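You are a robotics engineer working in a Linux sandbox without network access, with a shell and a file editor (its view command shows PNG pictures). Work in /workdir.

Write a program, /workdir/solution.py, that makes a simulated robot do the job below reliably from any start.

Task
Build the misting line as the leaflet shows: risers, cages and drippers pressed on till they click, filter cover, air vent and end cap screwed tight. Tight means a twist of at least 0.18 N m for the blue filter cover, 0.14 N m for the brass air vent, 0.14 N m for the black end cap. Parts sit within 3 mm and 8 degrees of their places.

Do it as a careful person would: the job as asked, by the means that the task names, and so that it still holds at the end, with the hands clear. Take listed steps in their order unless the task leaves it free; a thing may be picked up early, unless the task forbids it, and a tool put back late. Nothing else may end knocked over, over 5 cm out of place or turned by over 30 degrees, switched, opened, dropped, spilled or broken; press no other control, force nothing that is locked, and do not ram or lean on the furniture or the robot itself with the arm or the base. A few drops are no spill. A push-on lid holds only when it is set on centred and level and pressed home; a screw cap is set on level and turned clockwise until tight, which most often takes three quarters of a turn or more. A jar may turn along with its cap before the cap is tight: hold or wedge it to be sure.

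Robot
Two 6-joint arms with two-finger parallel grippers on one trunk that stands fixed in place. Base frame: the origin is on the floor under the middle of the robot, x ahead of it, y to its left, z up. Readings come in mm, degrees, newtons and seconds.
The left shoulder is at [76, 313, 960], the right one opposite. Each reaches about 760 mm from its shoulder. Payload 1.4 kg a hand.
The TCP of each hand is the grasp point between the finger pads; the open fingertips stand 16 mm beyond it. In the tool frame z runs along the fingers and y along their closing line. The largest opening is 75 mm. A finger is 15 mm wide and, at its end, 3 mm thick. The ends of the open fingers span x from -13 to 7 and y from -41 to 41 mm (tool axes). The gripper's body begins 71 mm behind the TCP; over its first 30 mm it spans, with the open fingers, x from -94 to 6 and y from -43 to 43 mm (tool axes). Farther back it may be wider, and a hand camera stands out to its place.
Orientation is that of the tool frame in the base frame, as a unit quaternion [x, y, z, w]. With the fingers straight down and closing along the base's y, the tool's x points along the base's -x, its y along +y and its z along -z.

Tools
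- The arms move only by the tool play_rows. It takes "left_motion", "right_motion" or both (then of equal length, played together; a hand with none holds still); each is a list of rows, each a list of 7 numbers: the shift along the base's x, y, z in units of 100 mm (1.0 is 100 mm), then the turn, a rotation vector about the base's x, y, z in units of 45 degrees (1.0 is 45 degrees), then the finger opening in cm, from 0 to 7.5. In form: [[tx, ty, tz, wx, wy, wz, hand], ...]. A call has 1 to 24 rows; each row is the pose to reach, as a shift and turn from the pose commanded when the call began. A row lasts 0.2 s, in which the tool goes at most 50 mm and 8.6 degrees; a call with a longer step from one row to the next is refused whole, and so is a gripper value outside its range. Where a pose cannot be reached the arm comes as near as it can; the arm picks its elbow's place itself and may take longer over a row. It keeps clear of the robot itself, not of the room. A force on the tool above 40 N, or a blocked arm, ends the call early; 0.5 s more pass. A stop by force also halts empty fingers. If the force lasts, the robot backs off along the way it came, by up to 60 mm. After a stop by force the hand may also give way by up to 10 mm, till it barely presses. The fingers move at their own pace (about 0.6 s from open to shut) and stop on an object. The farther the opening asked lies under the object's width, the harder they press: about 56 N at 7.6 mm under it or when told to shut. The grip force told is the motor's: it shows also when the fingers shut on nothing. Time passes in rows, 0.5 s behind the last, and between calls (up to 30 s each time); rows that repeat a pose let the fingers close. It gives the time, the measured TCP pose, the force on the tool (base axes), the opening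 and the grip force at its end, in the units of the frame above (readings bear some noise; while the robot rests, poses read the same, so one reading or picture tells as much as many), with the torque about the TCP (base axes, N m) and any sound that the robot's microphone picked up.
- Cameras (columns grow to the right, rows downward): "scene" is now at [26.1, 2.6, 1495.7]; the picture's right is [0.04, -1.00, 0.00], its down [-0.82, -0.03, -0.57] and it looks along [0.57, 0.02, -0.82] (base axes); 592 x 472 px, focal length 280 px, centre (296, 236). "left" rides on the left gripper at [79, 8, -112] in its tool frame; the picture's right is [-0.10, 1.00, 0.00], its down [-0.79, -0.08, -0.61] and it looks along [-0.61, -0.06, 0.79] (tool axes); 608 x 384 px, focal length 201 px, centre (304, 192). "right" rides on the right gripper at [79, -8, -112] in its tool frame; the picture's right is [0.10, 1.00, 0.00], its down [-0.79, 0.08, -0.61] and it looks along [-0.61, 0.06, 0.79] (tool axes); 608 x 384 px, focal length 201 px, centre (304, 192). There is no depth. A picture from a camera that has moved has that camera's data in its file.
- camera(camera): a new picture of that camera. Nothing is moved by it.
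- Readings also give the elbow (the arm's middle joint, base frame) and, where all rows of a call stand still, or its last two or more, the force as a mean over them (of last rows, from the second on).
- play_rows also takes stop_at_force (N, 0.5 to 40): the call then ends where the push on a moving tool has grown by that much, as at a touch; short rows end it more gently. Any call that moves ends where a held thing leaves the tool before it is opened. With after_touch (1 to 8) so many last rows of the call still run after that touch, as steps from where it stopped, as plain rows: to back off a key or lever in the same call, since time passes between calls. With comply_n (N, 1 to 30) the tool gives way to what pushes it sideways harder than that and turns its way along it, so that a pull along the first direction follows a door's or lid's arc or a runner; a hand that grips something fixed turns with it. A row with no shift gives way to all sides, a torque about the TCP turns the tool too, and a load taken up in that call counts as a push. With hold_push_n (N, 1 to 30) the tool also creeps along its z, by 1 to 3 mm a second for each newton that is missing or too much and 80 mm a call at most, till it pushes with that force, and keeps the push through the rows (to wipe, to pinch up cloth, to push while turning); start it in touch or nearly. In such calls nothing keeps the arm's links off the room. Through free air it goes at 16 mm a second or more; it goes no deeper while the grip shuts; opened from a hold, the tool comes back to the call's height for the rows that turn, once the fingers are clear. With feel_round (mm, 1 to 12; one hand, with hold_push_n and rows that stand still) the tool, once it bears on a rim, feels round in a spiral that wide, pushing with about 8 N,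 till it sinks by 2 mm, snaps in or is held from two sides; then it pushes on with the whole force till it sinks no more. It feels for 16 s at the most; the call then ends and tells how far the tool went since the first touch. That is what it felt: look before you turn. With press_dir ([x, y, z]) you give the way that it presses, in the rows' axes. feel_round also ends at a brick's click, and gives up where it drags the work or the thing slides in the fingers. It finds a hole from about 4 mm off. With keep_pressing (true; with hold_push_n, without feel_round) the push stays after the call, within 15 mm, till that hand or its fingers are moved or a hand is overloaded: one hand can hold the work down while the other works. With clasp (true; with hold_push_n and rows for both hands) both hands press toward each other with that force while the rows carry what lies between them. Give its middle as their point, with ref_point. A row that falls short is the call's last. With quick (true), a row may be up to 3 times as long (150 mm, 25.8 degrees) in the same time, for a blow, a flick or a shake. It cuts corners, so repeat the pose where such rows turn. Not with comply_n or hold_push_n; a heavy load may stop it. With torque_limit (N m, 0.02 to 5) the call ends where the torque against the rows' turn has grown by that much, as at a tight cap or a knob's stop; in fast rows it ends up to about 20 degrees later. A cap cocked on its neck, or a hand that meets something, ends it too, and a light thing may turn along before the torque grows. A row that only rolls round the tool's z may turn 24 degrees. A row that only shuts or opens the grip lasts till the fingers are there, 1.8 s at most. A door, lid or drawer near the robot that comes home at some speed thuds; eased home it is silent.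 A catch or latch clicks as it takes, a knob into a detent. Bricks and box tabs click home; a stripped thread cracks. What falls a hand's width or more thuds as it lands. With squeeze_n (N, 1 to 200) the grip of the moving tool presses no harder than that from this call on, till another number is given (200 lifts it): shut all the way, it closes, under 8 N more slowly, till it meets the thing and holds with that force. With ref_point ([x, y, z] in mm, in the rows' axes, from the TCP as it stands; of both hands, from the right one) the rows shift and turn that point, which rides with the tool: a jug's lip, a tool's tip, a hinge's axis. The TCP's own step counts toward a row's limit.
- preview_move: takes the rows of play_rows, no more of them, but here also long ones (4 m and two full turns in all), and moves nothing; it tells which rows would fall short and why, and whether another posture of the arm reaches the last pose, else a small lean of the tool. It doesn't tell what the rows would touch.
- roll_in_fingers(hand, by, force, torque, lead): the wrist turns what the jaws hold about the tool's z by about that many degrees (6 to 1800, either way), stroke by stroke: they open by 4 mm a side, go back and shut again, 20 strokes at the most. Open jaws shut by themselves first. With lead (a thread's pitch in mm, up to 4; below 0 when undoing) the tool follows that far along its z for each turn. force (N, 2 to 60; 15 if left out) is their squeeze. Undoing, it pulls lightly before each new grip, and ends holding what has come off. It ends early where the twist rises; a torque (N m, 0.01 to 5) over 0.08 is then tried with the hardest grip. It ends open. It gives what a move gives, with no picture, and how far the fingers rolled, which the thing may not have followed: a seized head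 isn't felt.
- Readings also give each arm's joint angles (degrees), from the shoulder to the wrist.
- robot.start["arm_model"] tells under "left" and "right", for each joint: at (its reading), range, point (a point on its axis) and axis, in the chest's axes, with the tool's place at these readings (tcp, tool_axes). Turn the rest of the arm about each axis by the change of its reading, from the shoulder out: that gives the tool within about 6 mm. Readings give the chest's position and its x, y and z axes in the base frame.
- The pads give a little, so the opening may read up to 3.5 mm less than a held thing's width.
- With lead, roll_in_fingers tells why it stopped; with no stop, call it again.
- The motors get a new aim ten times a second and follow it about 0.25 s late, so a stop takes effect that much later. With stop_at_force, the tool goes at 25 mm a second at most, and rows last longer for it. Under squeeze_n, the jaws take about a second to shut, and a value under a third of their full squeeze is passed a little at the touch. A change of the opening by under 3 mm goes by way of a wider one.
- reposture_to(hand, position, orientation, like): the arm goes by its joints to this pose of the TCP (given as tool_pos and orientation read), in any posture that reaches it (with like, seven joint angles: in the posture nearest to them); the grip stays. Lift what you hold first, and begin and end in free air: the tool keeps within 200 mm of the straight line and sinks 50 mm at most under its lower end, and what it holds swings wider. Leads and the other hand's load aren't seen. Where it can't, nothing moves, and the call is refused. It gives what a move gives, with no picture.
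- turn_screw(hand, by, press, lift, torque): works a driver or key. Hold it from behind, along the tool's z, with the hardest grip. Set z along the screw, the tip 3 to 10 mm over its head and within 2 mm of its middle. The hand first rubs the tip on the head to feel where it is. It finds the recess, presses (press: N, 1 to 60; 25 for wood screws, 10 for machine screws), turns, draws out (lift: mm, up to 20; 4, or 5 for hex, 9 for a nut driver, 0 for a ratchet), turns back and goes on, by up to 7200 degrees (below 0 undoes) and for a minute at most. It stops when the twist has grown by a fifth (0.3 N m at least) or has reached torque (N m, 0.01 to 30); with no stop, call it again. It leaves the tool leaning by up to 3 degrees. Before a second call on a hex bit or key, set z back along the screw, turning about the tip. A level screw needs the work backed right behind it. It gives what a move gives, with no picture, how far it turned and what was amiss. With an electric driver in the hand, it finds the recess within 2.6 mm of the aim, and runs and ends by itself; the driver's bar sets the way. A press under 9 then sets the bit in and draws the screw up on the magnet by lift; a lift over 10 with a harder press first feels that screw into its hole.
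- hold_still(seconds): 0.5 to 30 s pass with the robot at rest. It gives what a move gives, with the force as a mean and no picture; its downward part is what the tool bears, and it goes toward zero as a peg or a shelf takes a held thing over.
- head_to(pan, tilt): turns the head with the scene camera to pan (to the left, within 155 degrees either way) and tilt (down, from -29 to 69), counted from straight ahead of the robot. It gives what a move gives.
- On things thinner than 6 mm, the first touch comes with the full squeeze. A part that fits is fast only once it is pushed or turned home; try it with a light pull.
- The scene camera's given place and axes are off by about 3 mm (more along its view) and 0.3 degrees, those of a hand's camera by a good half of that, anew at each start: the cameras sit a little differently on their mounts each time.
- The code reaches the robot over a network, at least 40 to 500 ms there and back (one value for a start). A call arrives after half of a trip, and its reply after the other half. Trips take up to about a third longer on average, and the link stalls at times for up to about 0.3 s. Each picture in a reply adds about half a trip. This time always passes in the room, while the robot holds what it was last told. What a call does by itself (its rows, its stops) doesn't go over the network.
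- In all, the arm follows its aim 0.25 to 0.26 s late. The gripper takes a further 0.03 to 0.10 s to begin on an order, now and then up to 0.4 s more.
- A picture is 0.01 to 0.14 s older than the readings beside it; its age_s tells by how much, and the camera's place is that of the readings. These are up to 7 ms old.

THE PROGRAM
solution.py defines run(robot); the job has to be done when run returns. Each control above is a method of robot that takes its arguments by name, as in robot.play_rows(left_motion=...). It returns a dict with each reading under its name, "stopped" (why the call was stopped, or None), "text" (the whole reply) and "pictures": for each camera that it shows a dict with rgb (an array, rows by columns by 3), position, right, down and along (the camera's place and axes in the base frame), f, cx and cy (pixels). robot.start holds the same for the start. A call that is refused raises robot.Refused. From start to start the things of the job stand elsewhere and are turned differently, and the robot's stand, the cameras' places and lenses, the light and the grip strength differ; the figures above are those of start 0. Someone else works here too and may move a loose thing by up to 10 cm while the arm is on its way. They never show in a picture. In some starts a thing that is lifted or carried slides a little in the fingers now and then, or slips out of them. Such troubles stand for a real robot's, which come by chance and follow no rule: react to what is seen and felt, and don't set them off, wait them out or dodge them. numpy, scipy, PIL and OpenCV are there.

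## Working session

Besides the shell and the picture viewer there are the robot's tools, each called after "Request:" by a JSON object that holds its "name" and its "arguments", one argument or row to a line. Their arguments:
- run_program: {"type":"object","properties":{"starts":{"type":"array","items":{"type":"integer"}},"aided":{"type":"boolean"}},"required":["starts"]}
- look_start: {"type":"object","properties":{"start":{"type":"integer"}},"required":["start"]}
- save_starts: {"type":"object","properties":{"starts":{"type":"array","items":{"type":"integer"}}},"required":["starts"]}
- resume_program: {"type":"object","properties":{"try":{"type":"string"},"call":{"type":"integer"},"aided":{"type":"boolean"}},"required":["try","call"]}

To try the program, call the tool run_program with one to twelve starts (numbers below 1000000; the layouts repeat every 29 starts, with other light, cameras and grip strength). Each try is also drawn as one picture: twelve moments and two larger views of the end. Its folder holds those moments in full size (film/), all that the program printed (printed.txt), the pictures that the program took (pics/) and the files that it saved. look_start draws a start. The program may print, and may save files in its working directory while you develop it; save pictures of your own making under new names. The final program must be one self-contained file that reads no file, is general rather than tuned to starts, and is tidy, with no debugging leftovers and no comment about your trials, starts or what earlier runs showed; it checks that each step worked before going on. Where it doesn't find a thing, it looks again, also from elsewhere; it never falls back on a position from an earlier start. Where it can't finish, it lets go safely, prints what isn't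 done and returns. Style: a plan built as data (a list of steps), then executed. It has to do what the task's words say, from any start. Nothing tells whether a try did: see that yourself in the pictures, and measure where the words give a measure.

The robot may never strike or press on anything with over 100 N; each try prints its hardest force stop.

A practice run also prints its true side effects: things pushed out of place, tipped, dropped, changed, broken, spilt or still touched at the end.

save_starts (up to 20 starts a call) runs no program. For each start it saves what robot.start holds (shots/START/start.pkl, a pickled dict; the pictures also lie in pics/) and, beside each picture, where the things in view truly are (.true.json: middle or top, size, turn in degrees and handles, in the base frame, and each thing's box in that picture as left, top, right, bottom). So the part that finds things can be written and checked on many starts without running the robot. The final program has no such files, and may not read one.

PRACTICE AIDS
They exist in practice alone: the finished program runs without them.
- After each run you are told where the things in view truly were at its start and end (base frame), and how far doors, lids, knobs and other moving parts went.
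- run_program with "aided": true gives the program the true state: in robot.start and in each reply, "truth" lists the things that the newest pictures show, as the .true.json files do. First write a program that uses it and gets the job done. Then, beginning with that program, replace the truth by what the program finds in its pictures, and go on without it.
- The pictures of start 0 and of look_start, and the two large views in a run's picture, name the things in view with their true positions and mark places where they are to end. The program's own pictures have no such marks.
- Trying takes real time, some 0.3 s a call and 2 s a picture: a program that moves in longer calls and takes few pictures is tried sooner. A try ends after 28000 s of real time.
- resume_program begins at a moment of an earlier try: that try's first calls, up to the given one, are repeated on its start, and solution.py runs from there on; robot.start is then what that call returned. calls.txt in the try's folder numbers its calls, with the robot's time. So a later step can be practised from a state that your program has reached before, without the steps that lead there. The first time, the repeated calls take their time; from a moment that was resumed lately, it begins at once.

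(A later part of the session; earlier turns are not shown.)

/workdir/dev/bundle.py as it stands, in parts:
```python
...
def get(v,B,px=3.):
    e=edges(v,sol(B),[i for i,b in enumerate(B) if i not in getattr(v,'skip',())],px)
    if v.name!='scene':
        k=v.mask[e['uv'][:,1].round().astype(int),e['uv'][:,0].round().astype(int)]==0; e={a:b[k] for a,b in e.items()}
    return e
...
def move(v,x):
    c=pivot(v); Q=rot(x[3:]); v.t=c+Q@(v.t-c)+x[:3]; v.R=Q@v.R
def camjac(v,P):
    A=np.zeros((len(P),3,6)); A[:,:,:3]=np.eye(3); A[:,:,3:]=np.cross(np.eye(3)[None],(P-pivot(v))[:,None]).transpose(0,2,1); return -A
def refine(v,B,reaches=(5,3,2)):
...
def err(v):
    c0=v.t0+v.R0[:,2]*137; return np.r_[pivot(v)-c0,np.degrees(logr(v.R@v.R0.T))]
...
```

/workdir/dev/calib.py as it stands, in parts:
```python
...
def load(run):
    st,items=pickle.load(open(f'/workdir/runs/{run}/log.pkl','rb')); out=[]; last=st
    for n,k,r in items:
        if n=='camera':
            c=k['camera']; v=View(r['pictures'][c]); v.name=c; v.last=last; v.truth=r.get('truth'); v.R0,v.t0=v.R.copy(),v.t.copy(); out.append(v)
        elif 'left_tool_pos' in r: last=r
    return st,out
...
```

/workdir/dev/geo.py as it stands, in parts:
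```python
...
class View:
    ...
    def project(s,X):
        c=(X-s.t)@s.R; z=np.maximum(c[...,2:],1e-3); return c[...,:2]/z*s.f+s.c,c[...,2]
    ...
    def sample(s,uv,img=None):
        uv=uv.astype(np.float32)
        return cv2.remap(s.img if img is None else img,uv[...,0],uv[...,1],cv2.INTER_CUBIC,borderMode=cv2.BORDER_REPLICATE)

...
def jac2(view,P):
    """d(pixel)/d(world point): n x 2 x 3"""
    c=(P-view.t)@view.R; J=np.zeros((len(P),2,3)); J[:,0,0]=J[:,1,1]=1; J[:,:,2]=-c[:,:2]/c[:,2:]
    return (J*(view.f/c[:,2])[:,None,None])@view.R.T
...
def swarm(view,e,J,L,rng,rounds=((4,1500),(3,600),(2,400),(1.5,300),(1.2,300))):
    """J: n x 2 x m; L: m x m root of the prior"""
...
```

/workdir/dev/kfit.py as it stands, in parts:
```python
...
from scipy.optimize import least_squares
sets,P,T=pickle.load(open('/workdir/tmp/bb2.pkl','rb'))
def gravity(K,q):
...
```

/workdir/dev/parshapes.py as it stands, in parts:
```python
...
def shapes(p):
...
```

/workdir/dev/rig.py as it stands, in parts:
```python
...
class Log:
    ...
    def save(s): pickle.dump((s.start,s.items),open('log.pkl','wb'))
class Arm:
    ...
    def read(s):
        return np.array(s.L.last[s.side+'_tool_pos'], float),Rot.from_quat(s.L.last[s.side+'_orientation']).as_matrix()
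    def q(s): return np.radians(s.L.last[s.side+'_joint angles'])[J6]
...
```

View /workdir/tmp/a.png

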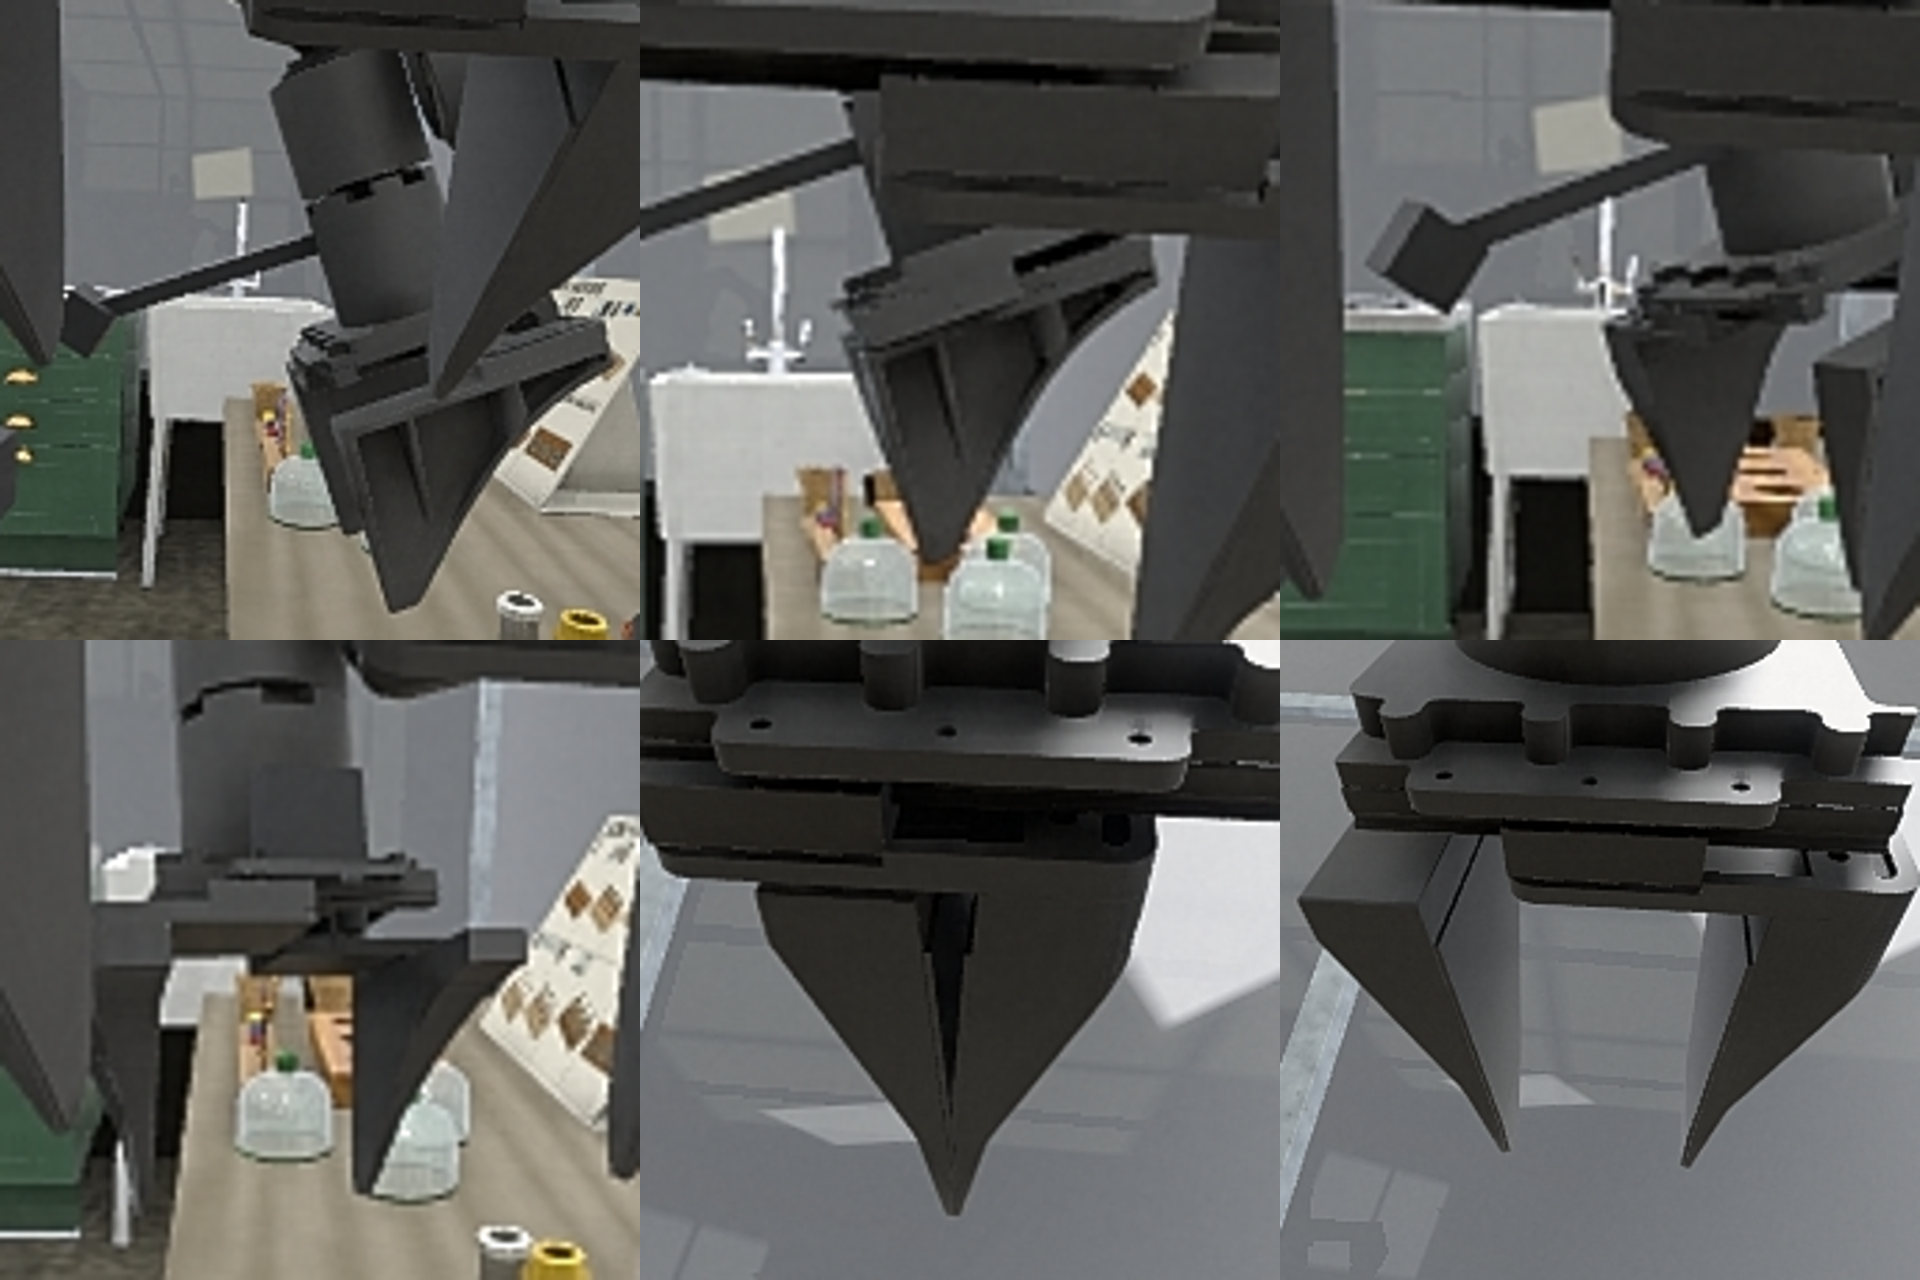

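```bash
cd /workdir/dev; cat > grip.py <<'E'
import bundle as b
from bundle2 import *
sets,P,T=pickle.load(open('/workdir/tmp/bb2.pkl','rb')); b.S=shapes(P); V0,B=sets[0]
st,V=load('006_start6'); M={n:next(v.mask for v in V0 if v.name==n) for n in('left','right')}
def tool(v):
    s=v.name; p=np.array(v.last[s+'_tool_pos']); R=Rot.from_quat(v.last[s+'_orientation']).as_matrix()
    Rt=v.R@(R.T@v.R0).T; return v.t-Rt@(R.T@(v.t0-p)),Rt
ims=[]
for k in range(7):
    r,l=V[12+3*k],V[13+3*k]
    for v in(r,l):
        v.mask=M[v.name]; v.skip=()
        for sc in(1,.4):
            e=get(v,B); x,s=swarm(v,e,jac2(v,e['P'])@camjac(v,e['P']),sc*np.diag([6]*3+[.045]*3),rng); move(v,x)
        print(k,v.name,np.round(refine(v,B),2),err(v).round(1))
def plane(r,l,ax,val,ra,rb,sc=5):
    p,R=tool(l); A,Bv=np.meshgrid(np.arange(*ra,1/sc),np.arange(*rb,1/sc)); X=np.zeros(A.shape+(3,)); o=[i for i in range(3) if i!=ax]
    X[...,o[0]]=A;X[...,o[1]]=Bv;X[...,ax]=val
    im=r.sample(r.project(X@R.T+p)[0],r.rgb); im=(255*(im/255.)**.6).astype(np.uint8)
    for g in range(-200,200,10):
        if ra[0]<=g<ra[1]: im[::2 if g%50==0 else 8,(g-ra[0])*sc]=(255,0,0); cv2.putText(im,str(g),((g-ra[0])*sc-8,10),0,.33,(255,255,0))
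        if rb[0]<=g<rb[1]: im[(g-rb[0])*sc,::2 if g%50==0 else 8]=(255,0,0); cv2.putText(im,str(g),(0,(g-rb[0])*sc+3),0,.33,(255,255,0))
    return im
a=plane(V[18],V[19],1,-40,(-110,20),(-160,30)); c=plane(V[30],V[31],1,0,(-30,110),(-160,30)); d=plane(V[24],V[25],0,-5,(-20,80),(-160,30))
Image.fromarray(np.hstack([a,c,d])).save('/workdir/tmp/a.png')
pickle.dump(V,open('/workdir/tmp/grip.pkl','wb'))
E
python3 grip.py 2>/dev/null
```

```text
0 right [  0.88   0.26 667.  ] [ 3.4 -7.6 -6.1 -3.   2.7  0.4]
0 left [   0.89    0.25 1017.  ] [-1.6  0.6 -0.4 -0.4 -0.1  3.5]
1 right [  0.88   0.25 664.  ] [ 3.4 -7.6 -6.1 -3.   2.7  0.4]
1 left [   0.84    0.26 1029.  ] [-1.6  0.7  0.  -0.4 -0.1  3.5]
2 right [  0.89   0.24 416.  ] [ 5.3 -7.3 -9.6 -3.3  2.3  0.1]
2 left [   0.88    0.26 1030.  ] [-1.6  0.5 -0.  -0.3 -0.1  3.4]
3 right [  0.87   0.27 741.  ] [ 2.6 -6.3 -7.2 -2.9  2.8  0.4]
3 left [   0.85    0.25 1114.  ] [-4.6  1.7 -0.4  0.2  0.8  3.4]
4 right [  0.91   0.25 573.  ] [ 2.9 -5.9 -6.1 -3.1  2.8  0.4]
4 left [  0.82   0.25 941.  ] [-4.8  2.9 -0.2  0.9  1.   3.4]
5 right [  0.9    0.26 573.  ] [ 3.  -5.7 -6.  -3.1  2.8  0.4]
5 left [  0.73   0.25 940.  ] [-4.7  3.1 -0.2  0.9  1.1  3.4]
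6 right [  0.87   0.25 616.  ] [ 4.  -7.9 -6.1 -3.2  2.6  0.4]
6 left [   0.86    0.23 1049.  ] [ 0.3  0.6 -0.  -0.3 -0.8  3.4]
```

View /workdir/tmp/a.png

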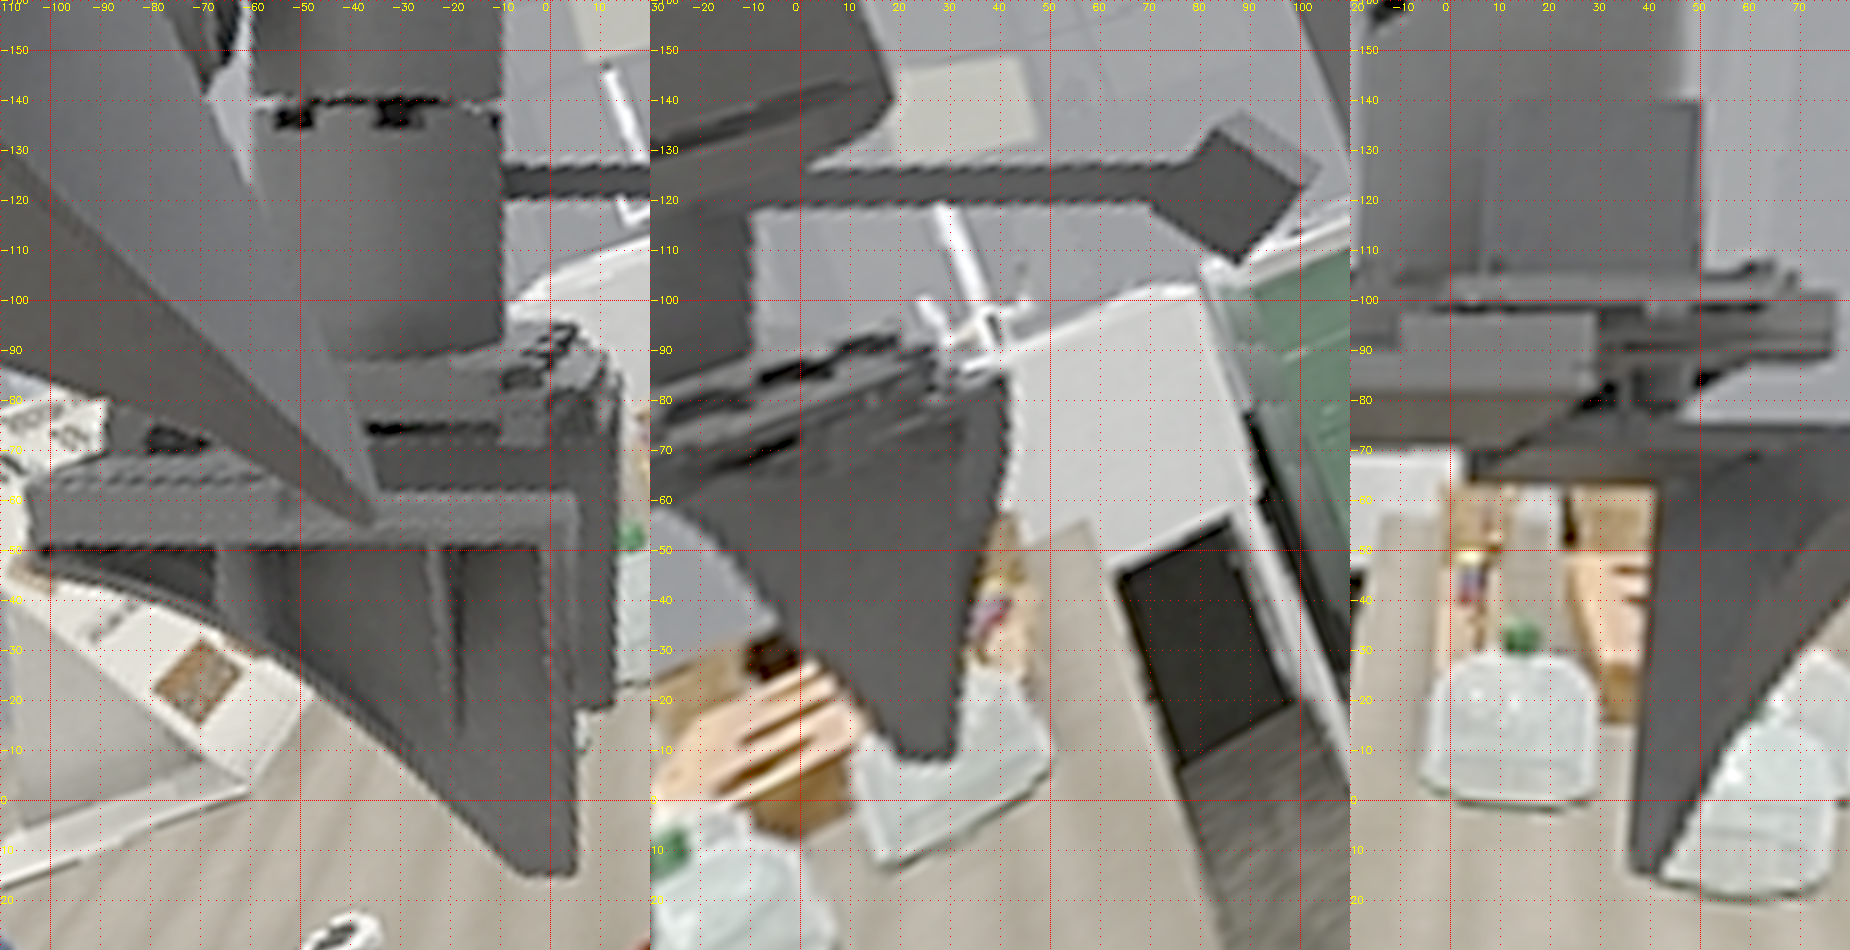

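```bash
cd /workdir; ls; ls dev tmp runs; wc -l dev/*.py
```

```text
dev
pics
runs
shots
solution.py
start0
tmp
dev:
__pycache__
b3.py
bundle.py
bundle2.py
calib.py
geo.py
grip.py
kfit.py
kin.py
parshapes.py
rig.py

runs:
002_start1
004_start1
005_start22
005_start6
006_start6

tmp:
005_start22.png
005_start6.png
a.png
b.png
b6.pkl
bb.pkl
bb2.pkl
crop.py
grip.pkl
multi.py
sheet.py
t1.py
t2.py
t3.py
   16 dev/b3.py
   54 dev/bundle.py
  108 dev/bundle2.py
   28 dev/calib.py
  160 dev/geo.py
   26 dev/grip.py
   31 dev/kfit.py
   38 dev/kin.py
   56 dev/parshapes.py
   40 dev/rig.py
  557 total
```

```bash
cd /workdir; cat dev/kin.py dev/rig.py dev/geo.py
```

```text
import numpy as np
from scipy.spatial.transform import Rotation as Rot
J6=[0,1,3,4,5,6]
def rot(v):
    v=np.asarray(v,float); a=np.sqrt(v@v)
    if a<1e-12: return np.eye(3)
    x,y,z=v/a; K=np.array([[0,-z,y],[z,0,-x],[-y,x,0]])
    return np.eye(3)+np.sin(a)*K+(1-np.cos(a))*K@K
def logr(R): return Rot.from_matrix(R).as_rotvec()
def tool_R(az, tilt, roll=0):
    return rot([0,0,np.radians(az)])@rot([0,-np.radians(tilt),0])@np.diag([-1.,1,-1])@rot([0,0,np.radians(roll)])
class Kin:
    def __init__(s,start,side):
        m=start['arm_model'][side]
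        c=np.array(start['chest position']); A=np.array(start['chest axes']).T
        s.at=np.radians(m['at'])[J6]; s.lim=np.radians(m['range'])[J6]
        s.pt=np.array(m['point'])[J6]@A.T+c; s.ax=np.array(m['axis'])[J6]@A.T
        s.ax/=np.linalg.norm(s.ax,axis=1)[:,None]
        s.p0=A@m['tcp']+c; u,_,v=np.linalg.svd(A@np.array(m['tool_axes']).T); s.R0=u@v
    def fk(s,q,jac=False):
        R=np.eye(3); t=np.zeros(3); P=[];A=[]
        for i in range(6):
            P.append(R@s.pt[i]+t); A.append(R@s.ax[i])
            Q=rot(s.ax[i]*(q[i]-s.at[i])); t=t+R@(s.pt[i]-Q@s.pt[i]); R=R@Q
        p=R@s.p0+t
        if not jac: return p,R@s.R0
        P=np.array(P);A=np.array(A)
        return p,R@s.R0,np.vstack([np.cross(A,p-P).T,A.T]),P
    def ik(s,p,R,q=None):
        if q is None:
            q=np.radians([0,40,80,30,90,0]); d=p-s.pt[0]; q[0]=np.arctan2(d[1],d[0])*s.ax[0][2]
        W=np.array([1,1,1,200,200,200.])
        for it in range(40):
            p1,R1,J,_=s.fk(q,True); e=np.r_[p-p1,logr(R@R1.T)]*W
            if np.abs(e).max()<0.02: return q,True
            J=J*W[:,None]; dq=np.linalg.solve(J.T@J+4*np.eye(6),J.T@e)
            q=np.clip(q+dq*min(1,0.4/np.abs(dq).max()),s.lim[:,0],s.lim[:,1])
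        return q,False
import numpy as np, pickle, sys
from kin import *
CAM={'left':np.array([79,8,-112.]),'right':np.array([79,-8,-112.])}
class Log:
    def __init__(s,robot): s.r=robot; s.items=[]; s.last=robot.start; s.start=robot.start
    def call(s,name,**kw):
        rep=getattr(s.r,name)(**kw)
        if 'left_tool_pos' in rep: s.last=rep
        s.items.append((name,kw,rep)); return rep
    def save(s): pickle.dump((s.start,s.items),open('log.pkl','wb'))
class Arm:
    def __init__(s, log, side):
        s.L, s.side = log, side; s.k=Kin(log.start,side)
        s.p,s.R=s.read(); s.w = 7.5
    def read(s):
        return np.array(s.L.last[s.side+'_tool_pos'], float),Rot.from_quat(s.L.last[s.side+'_orientation']).as_matrix()
    def q(s): return np.radians(s.L.last[s.side+'_joint angles'])[J6]
    def az(s,p): d=np.array(p)-s.k.pt[0]; return np.degrees(np.arctan2(d[1],d[0]))
    def ok(s,p,R):
        q,ok=s.k.ik(np.array(p,float),R); return ok and q[2]>np.radians(22)
    def path(s,poses,w=None,**kw):
        if w is not None: s.w=w
        rep=None
        for i in range(0,len(poses),24):
            rows=[[float(x) for x in np.r_[(p-s.p)/100,np.degrees(logr(R@s.R.T))/45,s.w]] for p,R in poses[i:i+24]]
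            rep=s.L.call('play_rows',**{s.side+'_motion':rows},**kw)
            s.p,s.R=poses[i:i+24][-1]
            if rep['stopped']: print('STOP',rep['stopped']); s.p,s.R=s.read(); break
        return rep
    def line(s,p,R,v=35,wv=7):
        d=p-s.p; rv=logr(R@s.R.T)
        n=int(max(1,np.ceil(np.linalg.norm(d)/v),np.ceil(np.degrees(np.linalg.norm(rv))/wv)))
        return [(s.p+d*i/n,rot(rv*i/n)@s.R) for i in range(1,n+1)]
    def go(s,p,R=None,w=None,v=35,**kw):
        p=np.array(p,float); R=s.R if R is None else R
        if not s.ok(p,R): print('unreachable',s.side,p); return None
        return s.path(s.line(p,R,v),w,**kw)
    def pic(s): return s.L.call('camera',camera=s.side)
    def cam_at(s,c,tilt,daz=0,**kw):
        R=tool_R(s.az(c)+daz,tilt); return s.go(np.array(c)-R@CAM[s.side],R,**kw)
import numpy as np, cv2
from kin import rot, logr
def unit(v):
    v=np.asarray(v,float); return v/np.maximum(np.linalg.norm(v,axis=-1,keepdims=True),1e-9)

class Lathe:
    """A solid of revolution; its profile runs from the bottom of the axis outward and up to the top."""
    def __init__(s, colour, profile, at=(0,0,0), R=np.eye(3)):
        s.at=np.array(at,float); s.R=R
        s.r,s.z=np.array([p[:2] for p in profile],float).T
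        s.colour=np.array([p[2] if len(p)>2 else colour for p in profile[1:]],float)
        s.dr,s.dz=np.diff(s.r),np.diff(s.z)
        s.mid=s.at+R[:,2]*(s.z.min()+s.z.max())/2
        s.size=np.hypot(s.r.max(),np.ptp(s.z)/2)
    def hit(s,o,d):
        o=(o-s.at)@s.R; d=d@s.R
        r0,z0=s.r[:-1],s.z[:-1]; flat=np.abs(s.dz)<1e-2
        k=s.dr/np.where(flat,1,s.dz); ro=r0+k*(o[2]-z0); dz=d[:,2:]+1e-12
        dd=(d[:,:2]**2).sum(1)[:,None]; od=(d[:,:2]@o[:2])[:,None]; oo=o[:2]@o[:2]
        a=dd-(k*dz)**2; b=od-ro*k*dz; disc=b*b-a*(oo-ro*ro)
        t=np.where(flat,(z0-o[2])/dz,(-b-np.sign(s.dz)*np.sqrt(np.abs(disc)))/(a+1e-12))
        f=np.where(flat,(np.sqrt(np.abs(oo+t*(2*od+t*dd)))-r0)/np.where(flat,s.dr,1),(o[2]+t*dz-z0)/np.where(flat,1,s.dz))
        t=np.where((f>=0)&(f<=1)&(t>1)&(flat|(disc>0)),t,np.inf)
        j=t.argmin(1); t=t[np.arange(len(t)),j]
        p=o[:2]+np.where(np.isfinite(t),t,0)[:,None]*d[:,:2]
        n=unit(np.c_[unit(p)*s.dz[j,None],-s.dr[j]])
        return t,s.colour[j],n@s.R.T
    def outline(s,eye,step):
        e=(eye-s.at)@s.R; P=[];T=[]
        for r,z in zip(s.r,s.z):
            n=int(min(2*np.pi*r/step,90))
            if n>=6:
                a=np.arange(n)*2*np.pi/n; c,sn=np.cos(a),np.sin(a)
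                P.append(np.c_[r*c,r*sn,np.full(n,z)]); T.append(np.c_[-sn,c,0*a])
        rho,phi=np.hypot(e[0],e[1]),np.arctan2(e[1],e[0])
        for r,z,dr,dz in zip(s.r,s.z,s.dr,s.dz):
            n=int(min(dz/step+.3,40))
            if n<1: continue
            c=(r+dr/dz*(e[2]-z))/rho
            if abs(c)>=1: continue
            f=(np.arange(n)+.5)/n
            for a in (phi+np.arccos(c),phi-np.arccos(c)):
                t=np.array([dr*np.cos(a),dr*np.sin(a),dz])
                P.append([r*np.cos(a),r*np.sin(a),z]+f[:,None]*t); T.append(np.tile(unit(t),(n,1)))
        if not P: return np.zeros((0,3)),np.zeros((0,3))
        return np.vstack(P)@s.R.T+s.at,np.vstack(T)@s.R.T

from scipy.spatial import ConvexHull
class Block:
    """A convex solid given by its corners."""
    def __init__(s,colour,corners):
        s.v=np.array(corners,float); s.colour=np.array(colour,float)
        h=ConvexHull(s.v); s.planes=np.unique(h.equations.round(5),axis=0)
        on=np.abs(s.v@s.planes[:,:3].T+s.planes[:,3])<1e-2
        s.edges=[(i,j) for i in range(len(s.v)) for j in range(i) if (on[i]&on[j]).sum()>=2]
        s.mid=(s.v.min(0)+s.v.max(0))/2; s.size=np.linalg.norm(s.v-s.mid,axis=1).max()
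    def hit(s,o,d):
        N=s.planes[:,:3]; nd=d@N.T+1e-12; t=-(N@o+s.planes[:,3])/nd
        enter=np.where(nd<0,t,-np.inf); j=enter.argmax(1); t0=enter.max(1)
        t0[(t0>np.where(nd>0,t,np.inf).min(1))|(t0<1)]=np.inf
        return t0,np.tile(s.colour,(len(d),1)),N[j]
    def outline(s,eye,step):
        P=[];T=[]
        for i,j in s.edges:
            t=s.v[j]-s.v[i]; n=int(min(np.linalg.norm(t)/step/1.5+.3,60))
            P.append(s.v[i]+((np.arange(n)+.5)/max(n,1))[:,None]*t); T.append(np.tile(unit(t),(n,1)))
        return np.vstack(P),np.vstack(T)
def box(colour,xs,ys,zs): return Block(colour,[(x,y,z) for x in xs for y in ys for z in zs])

class View:
    def __init__(s,pic):
        s.rgb=pic['rgb']; s.f=pic['f']; s.c=np.array([pic['cx'],pic['cy']])-.5
        u,_,v=np.linalg.svd(np.c_[pic['right'],pic['down'],pic['along']]); s.R=u@v; s.t=np.array(pic['position'],float)
        s.h,s.w=s.rgb.shape[:2]
        s.img=cv2.GaussianBlur((s.rgb.astype(np.float32)/255)**2.2,(0,0),.6)
    def project(s,X):
        c=(X-s.t)@s.R; z=np.maximum(c[...,2:],1e-3); return c[...,:2]/z*s.f+s.c,c[...,2]
    def rays(s,uv): return unit(np.c_[(uv-s.c)/s.f,np.ones(len(uv))])@s.R.T
    def inside(s,uv,m=3): return (uv[...,0]>m)&(uv[...,1]>m)&(uv[...,0]<s.w-1-m)&(uv[...,1]<s.h-1-m)
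    def sample(s,uv,img=None):
        uv=uv.astype(np.float32)
        return cv2.remap(s.img if img is None else img,uv[...,0],uv[...,1],cv2.INTER_CUBIC,borderMode=cv2.BORDER_REPLICATE)

TABLE=740.; TABLE_RGB=(150,141,124)
def cast(solids,o,d):
    """solids: list of (pieces,R,t)."""
    down=d[:,2]<-.02
    depth=np.where(down,(TABLE-o[2])/np.minimum(d[:,2],-.02),1e4); who=np.full(len(d),-1)
    rgb=np.tile(np.array(TABLE_RGB,float),(len(d),1))
    for i,(pieces,R,t) in enumerate(solids):
        ol=(o-t)@R; dl=d@R
        for p in pieces:
            c=p.mid-ol; c2=c@c-p.size**2
            m=np.flatnonzero(dl@c>np.sqrt(c2)) if c2>0 else np.arange(len(d))
            if not len(m): continue
            tt,col,n=p.hit(ol,dl[m]); k=tt<depth[m]; m=m[k]
            depth[m]=tt[k]; who[m]=i; rgb[m]=col[k]*(.72+.28*(n[k]@R[2]))[:,None]
    return depth,who,rgb

def edges(view,solids,tracked,px=3.):
    P=[];T=[];W=[]
    for i in tracked:
        pieces,R,t=solids[i]; eye=(view.t-t)@R
        for p in pieces:
            a,b=p.outline(eye,px*max(np.linalg.norm(p.mid-eye)-p.size/2,40)/view.f)
            P.append(a@R.T+t);T.append(b@R.T);W.append(np.full(len(a),i))
    P=np.vstack(P);T=np.vstack(T);W=np.concatenate(W); idx=np.arange(len(P))
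    uv,z=view.project(P); k=(z>20)&view.inside(uv,4)
    P,T,W,uv,idx=P[k],T[k],W[k],uv[k],idx[k]
    tan=unit(view.project(P+.01*T)[0]-uv); n=np.c_[-tan[:,1],tan[:,0]]
    off=np.array([-2.2,-.4,.4,2.2])
    depth,who,rgb=cast(solids,view.t,view.rays((uv+off[:,None,None]*n).reshape(-1,2)))
    depth=depth.reshape(4,-1);who=who.reshape(4,-1);rgb=rgb.reshape(4,-1,3)
    dist=np.linalg.norm(P-view.t,axis=1)
    near=depth[1:3].min(0); step=rgb[2]-rgb[1]; size=np.linalg.norm(step,axis=1)
    crowd=np.maximum(np.linalg.norm(rgb[0]-rgb[1],axis=1),np.linalg.norm(rgb[3]-rgb[2],axis=1))
    k=(np.abs(near-dist)<2+.03*dist)&((who[1]==W)|(who[2]==W))&(size>14)&(crowd<.45*size)
    return dict(P=P[k],W=W[k],uv=uv[k],n=n[k],step=step[k],idx=idx[k],who=who[:,k].T,rgb=rgb[1:3,k].transpose(1,0,2))

CH=np.array([[.577,.577,.577],[1.2,0,-1.2],[-.7,1.4,-.7]])
def match(view,e,reach,expect=0,sigma=None):
    s=np.arange(-reach-.5,reach+.6,.5); tan=e['n'][:,::-1]*[1,-1]
    at=e['uv'][:,None]+s[:,None]*e['n'][:,None]; s=s[1:-1]
    light=np.maximum(sum(view.sample(at+k*tan[:,None]) for k in(-1,0,1))/3,1e-5); seen=255*light**(1/2.2)
    g=(seen[:,2:]-seen[:,:-2])@CH.T; want=e['step']@CH.T; size=np.linalg.norm(want,axis=1); u=want/size[:,None]
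    r=np.einsum('nsc,nc->ns',g,u)
    q=np.clip(r/(np.linalg.norm(g,axis=2)+2),0,1)**2*np.tanh(np.maximum(r,0)/(4+.12*size[:,None]))
    r=np.einsum('nsc,nc->ns',light[:,2:]-light[:,:-2],u@CH/(light.mean(1)+.01)**.55)
    peak=(r[:,1:-1]>=r[:,:-2])&(r[:,1:-1]>r[:,2:])
    sc=peak*q[:,1:-1]*np.exp(-.5*((s[1:-1]-np.reshape(expect,(-1,1)))/(sigma or reach*.6))**2)
    j=sc.argmax(1)+1; i=np.arange(len(j)); a,b,c=r[i,j-1],r[i,j],r[i,j+1]
    return s[j]+.25*np.clip((a-c)/np.minimum(a-2*b+c,-1e-9),-1,1),q[i,j]*(sc.max(1)>0.02)
def grad(view,e):
    """d(normal offset)/d(world point)"""
    c=(e['P']-view.t)@view.R; n=e['n']
    return (np.c_[n,-(n*c[:,:2]).sum(1)/c[:,2]]*(view.f/c[:,2:]))@view.R.T

def jac2(view,P):
    """d(pixel)/d(world point): n x 2 x 3"""
    c=(P-view.t)@view.R; J=np.zeros((len(P),2,3)); J[:,0,0]=J[:,1,1]=1; J[:,:,2]=-c[:,:2]/c[:,2:]
    return (J*(view.f/c[:,2])[:,None,None])@view.R.T
def slopes(view,blur):
    im=cv2.GaussianBlur(view.rgb.astype(np.float32)@CH.T.astype(np.float32),(0,0),blur)
    gy,gx=np.gradient(im*2*blur,axis=(0,1)); return np.concatenate([gx,gy],2).reshape(-1,6)
def agreement(view,G,e,uv):
    want=e['step']@CH.T; size=np.linalg.norm(want,axis=1); u=want/size[:,None]
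    w=np.c_[e['n'][:,:1]*u,e['n'][:,1:]*u].astype(np.float32)
    x=np.clip(uv[...,0]+.5,0,view.w-1).astype(int); y=np.clip(uv[...,1]+.5,0,view.h-1).astype(int)
    g=G[y*view.w+x]; r=np.maximum(np.einsum('knc,nc->kn',g,w),0)
    return (r*r/(np.einsum('knc,knc->kn',g,g)+9))*np.tanh(r/(4+.15*size))
def swarm(view,e,J,L,rng,rounds=((4,1500),(3,600),(2,400),(1.5,300),(1.2,300))):
    """J: n x 2 x m; L: m x m root of the prior"""
    k=rng.permutation(len(e['uv']))[:300]; e={a:b[k] for a,b in e.items()}; A=(J[k]@L).reshape(-1,L.shape[1]).T
    pop=np.zeros((1,L.shape[1])); spread=1.
    for blur,n in rounds:
        G=slopes(view,blur)
        z=np.vstack([pop,pop[rng.integers(len(pop),size=n)]+spread*rng.normal(size=(n,L.shape[1]))])
        sc=agreement(view,G,e,e['uv']+(z@A).reshape(len(z),-1,2)).mean(1)-.002*(z*z).sum(1)
        o=np.argsort(-sc); pop=z[o[:8]]; spread*=.42
    return L@pop[0],sc[o[0]]
```

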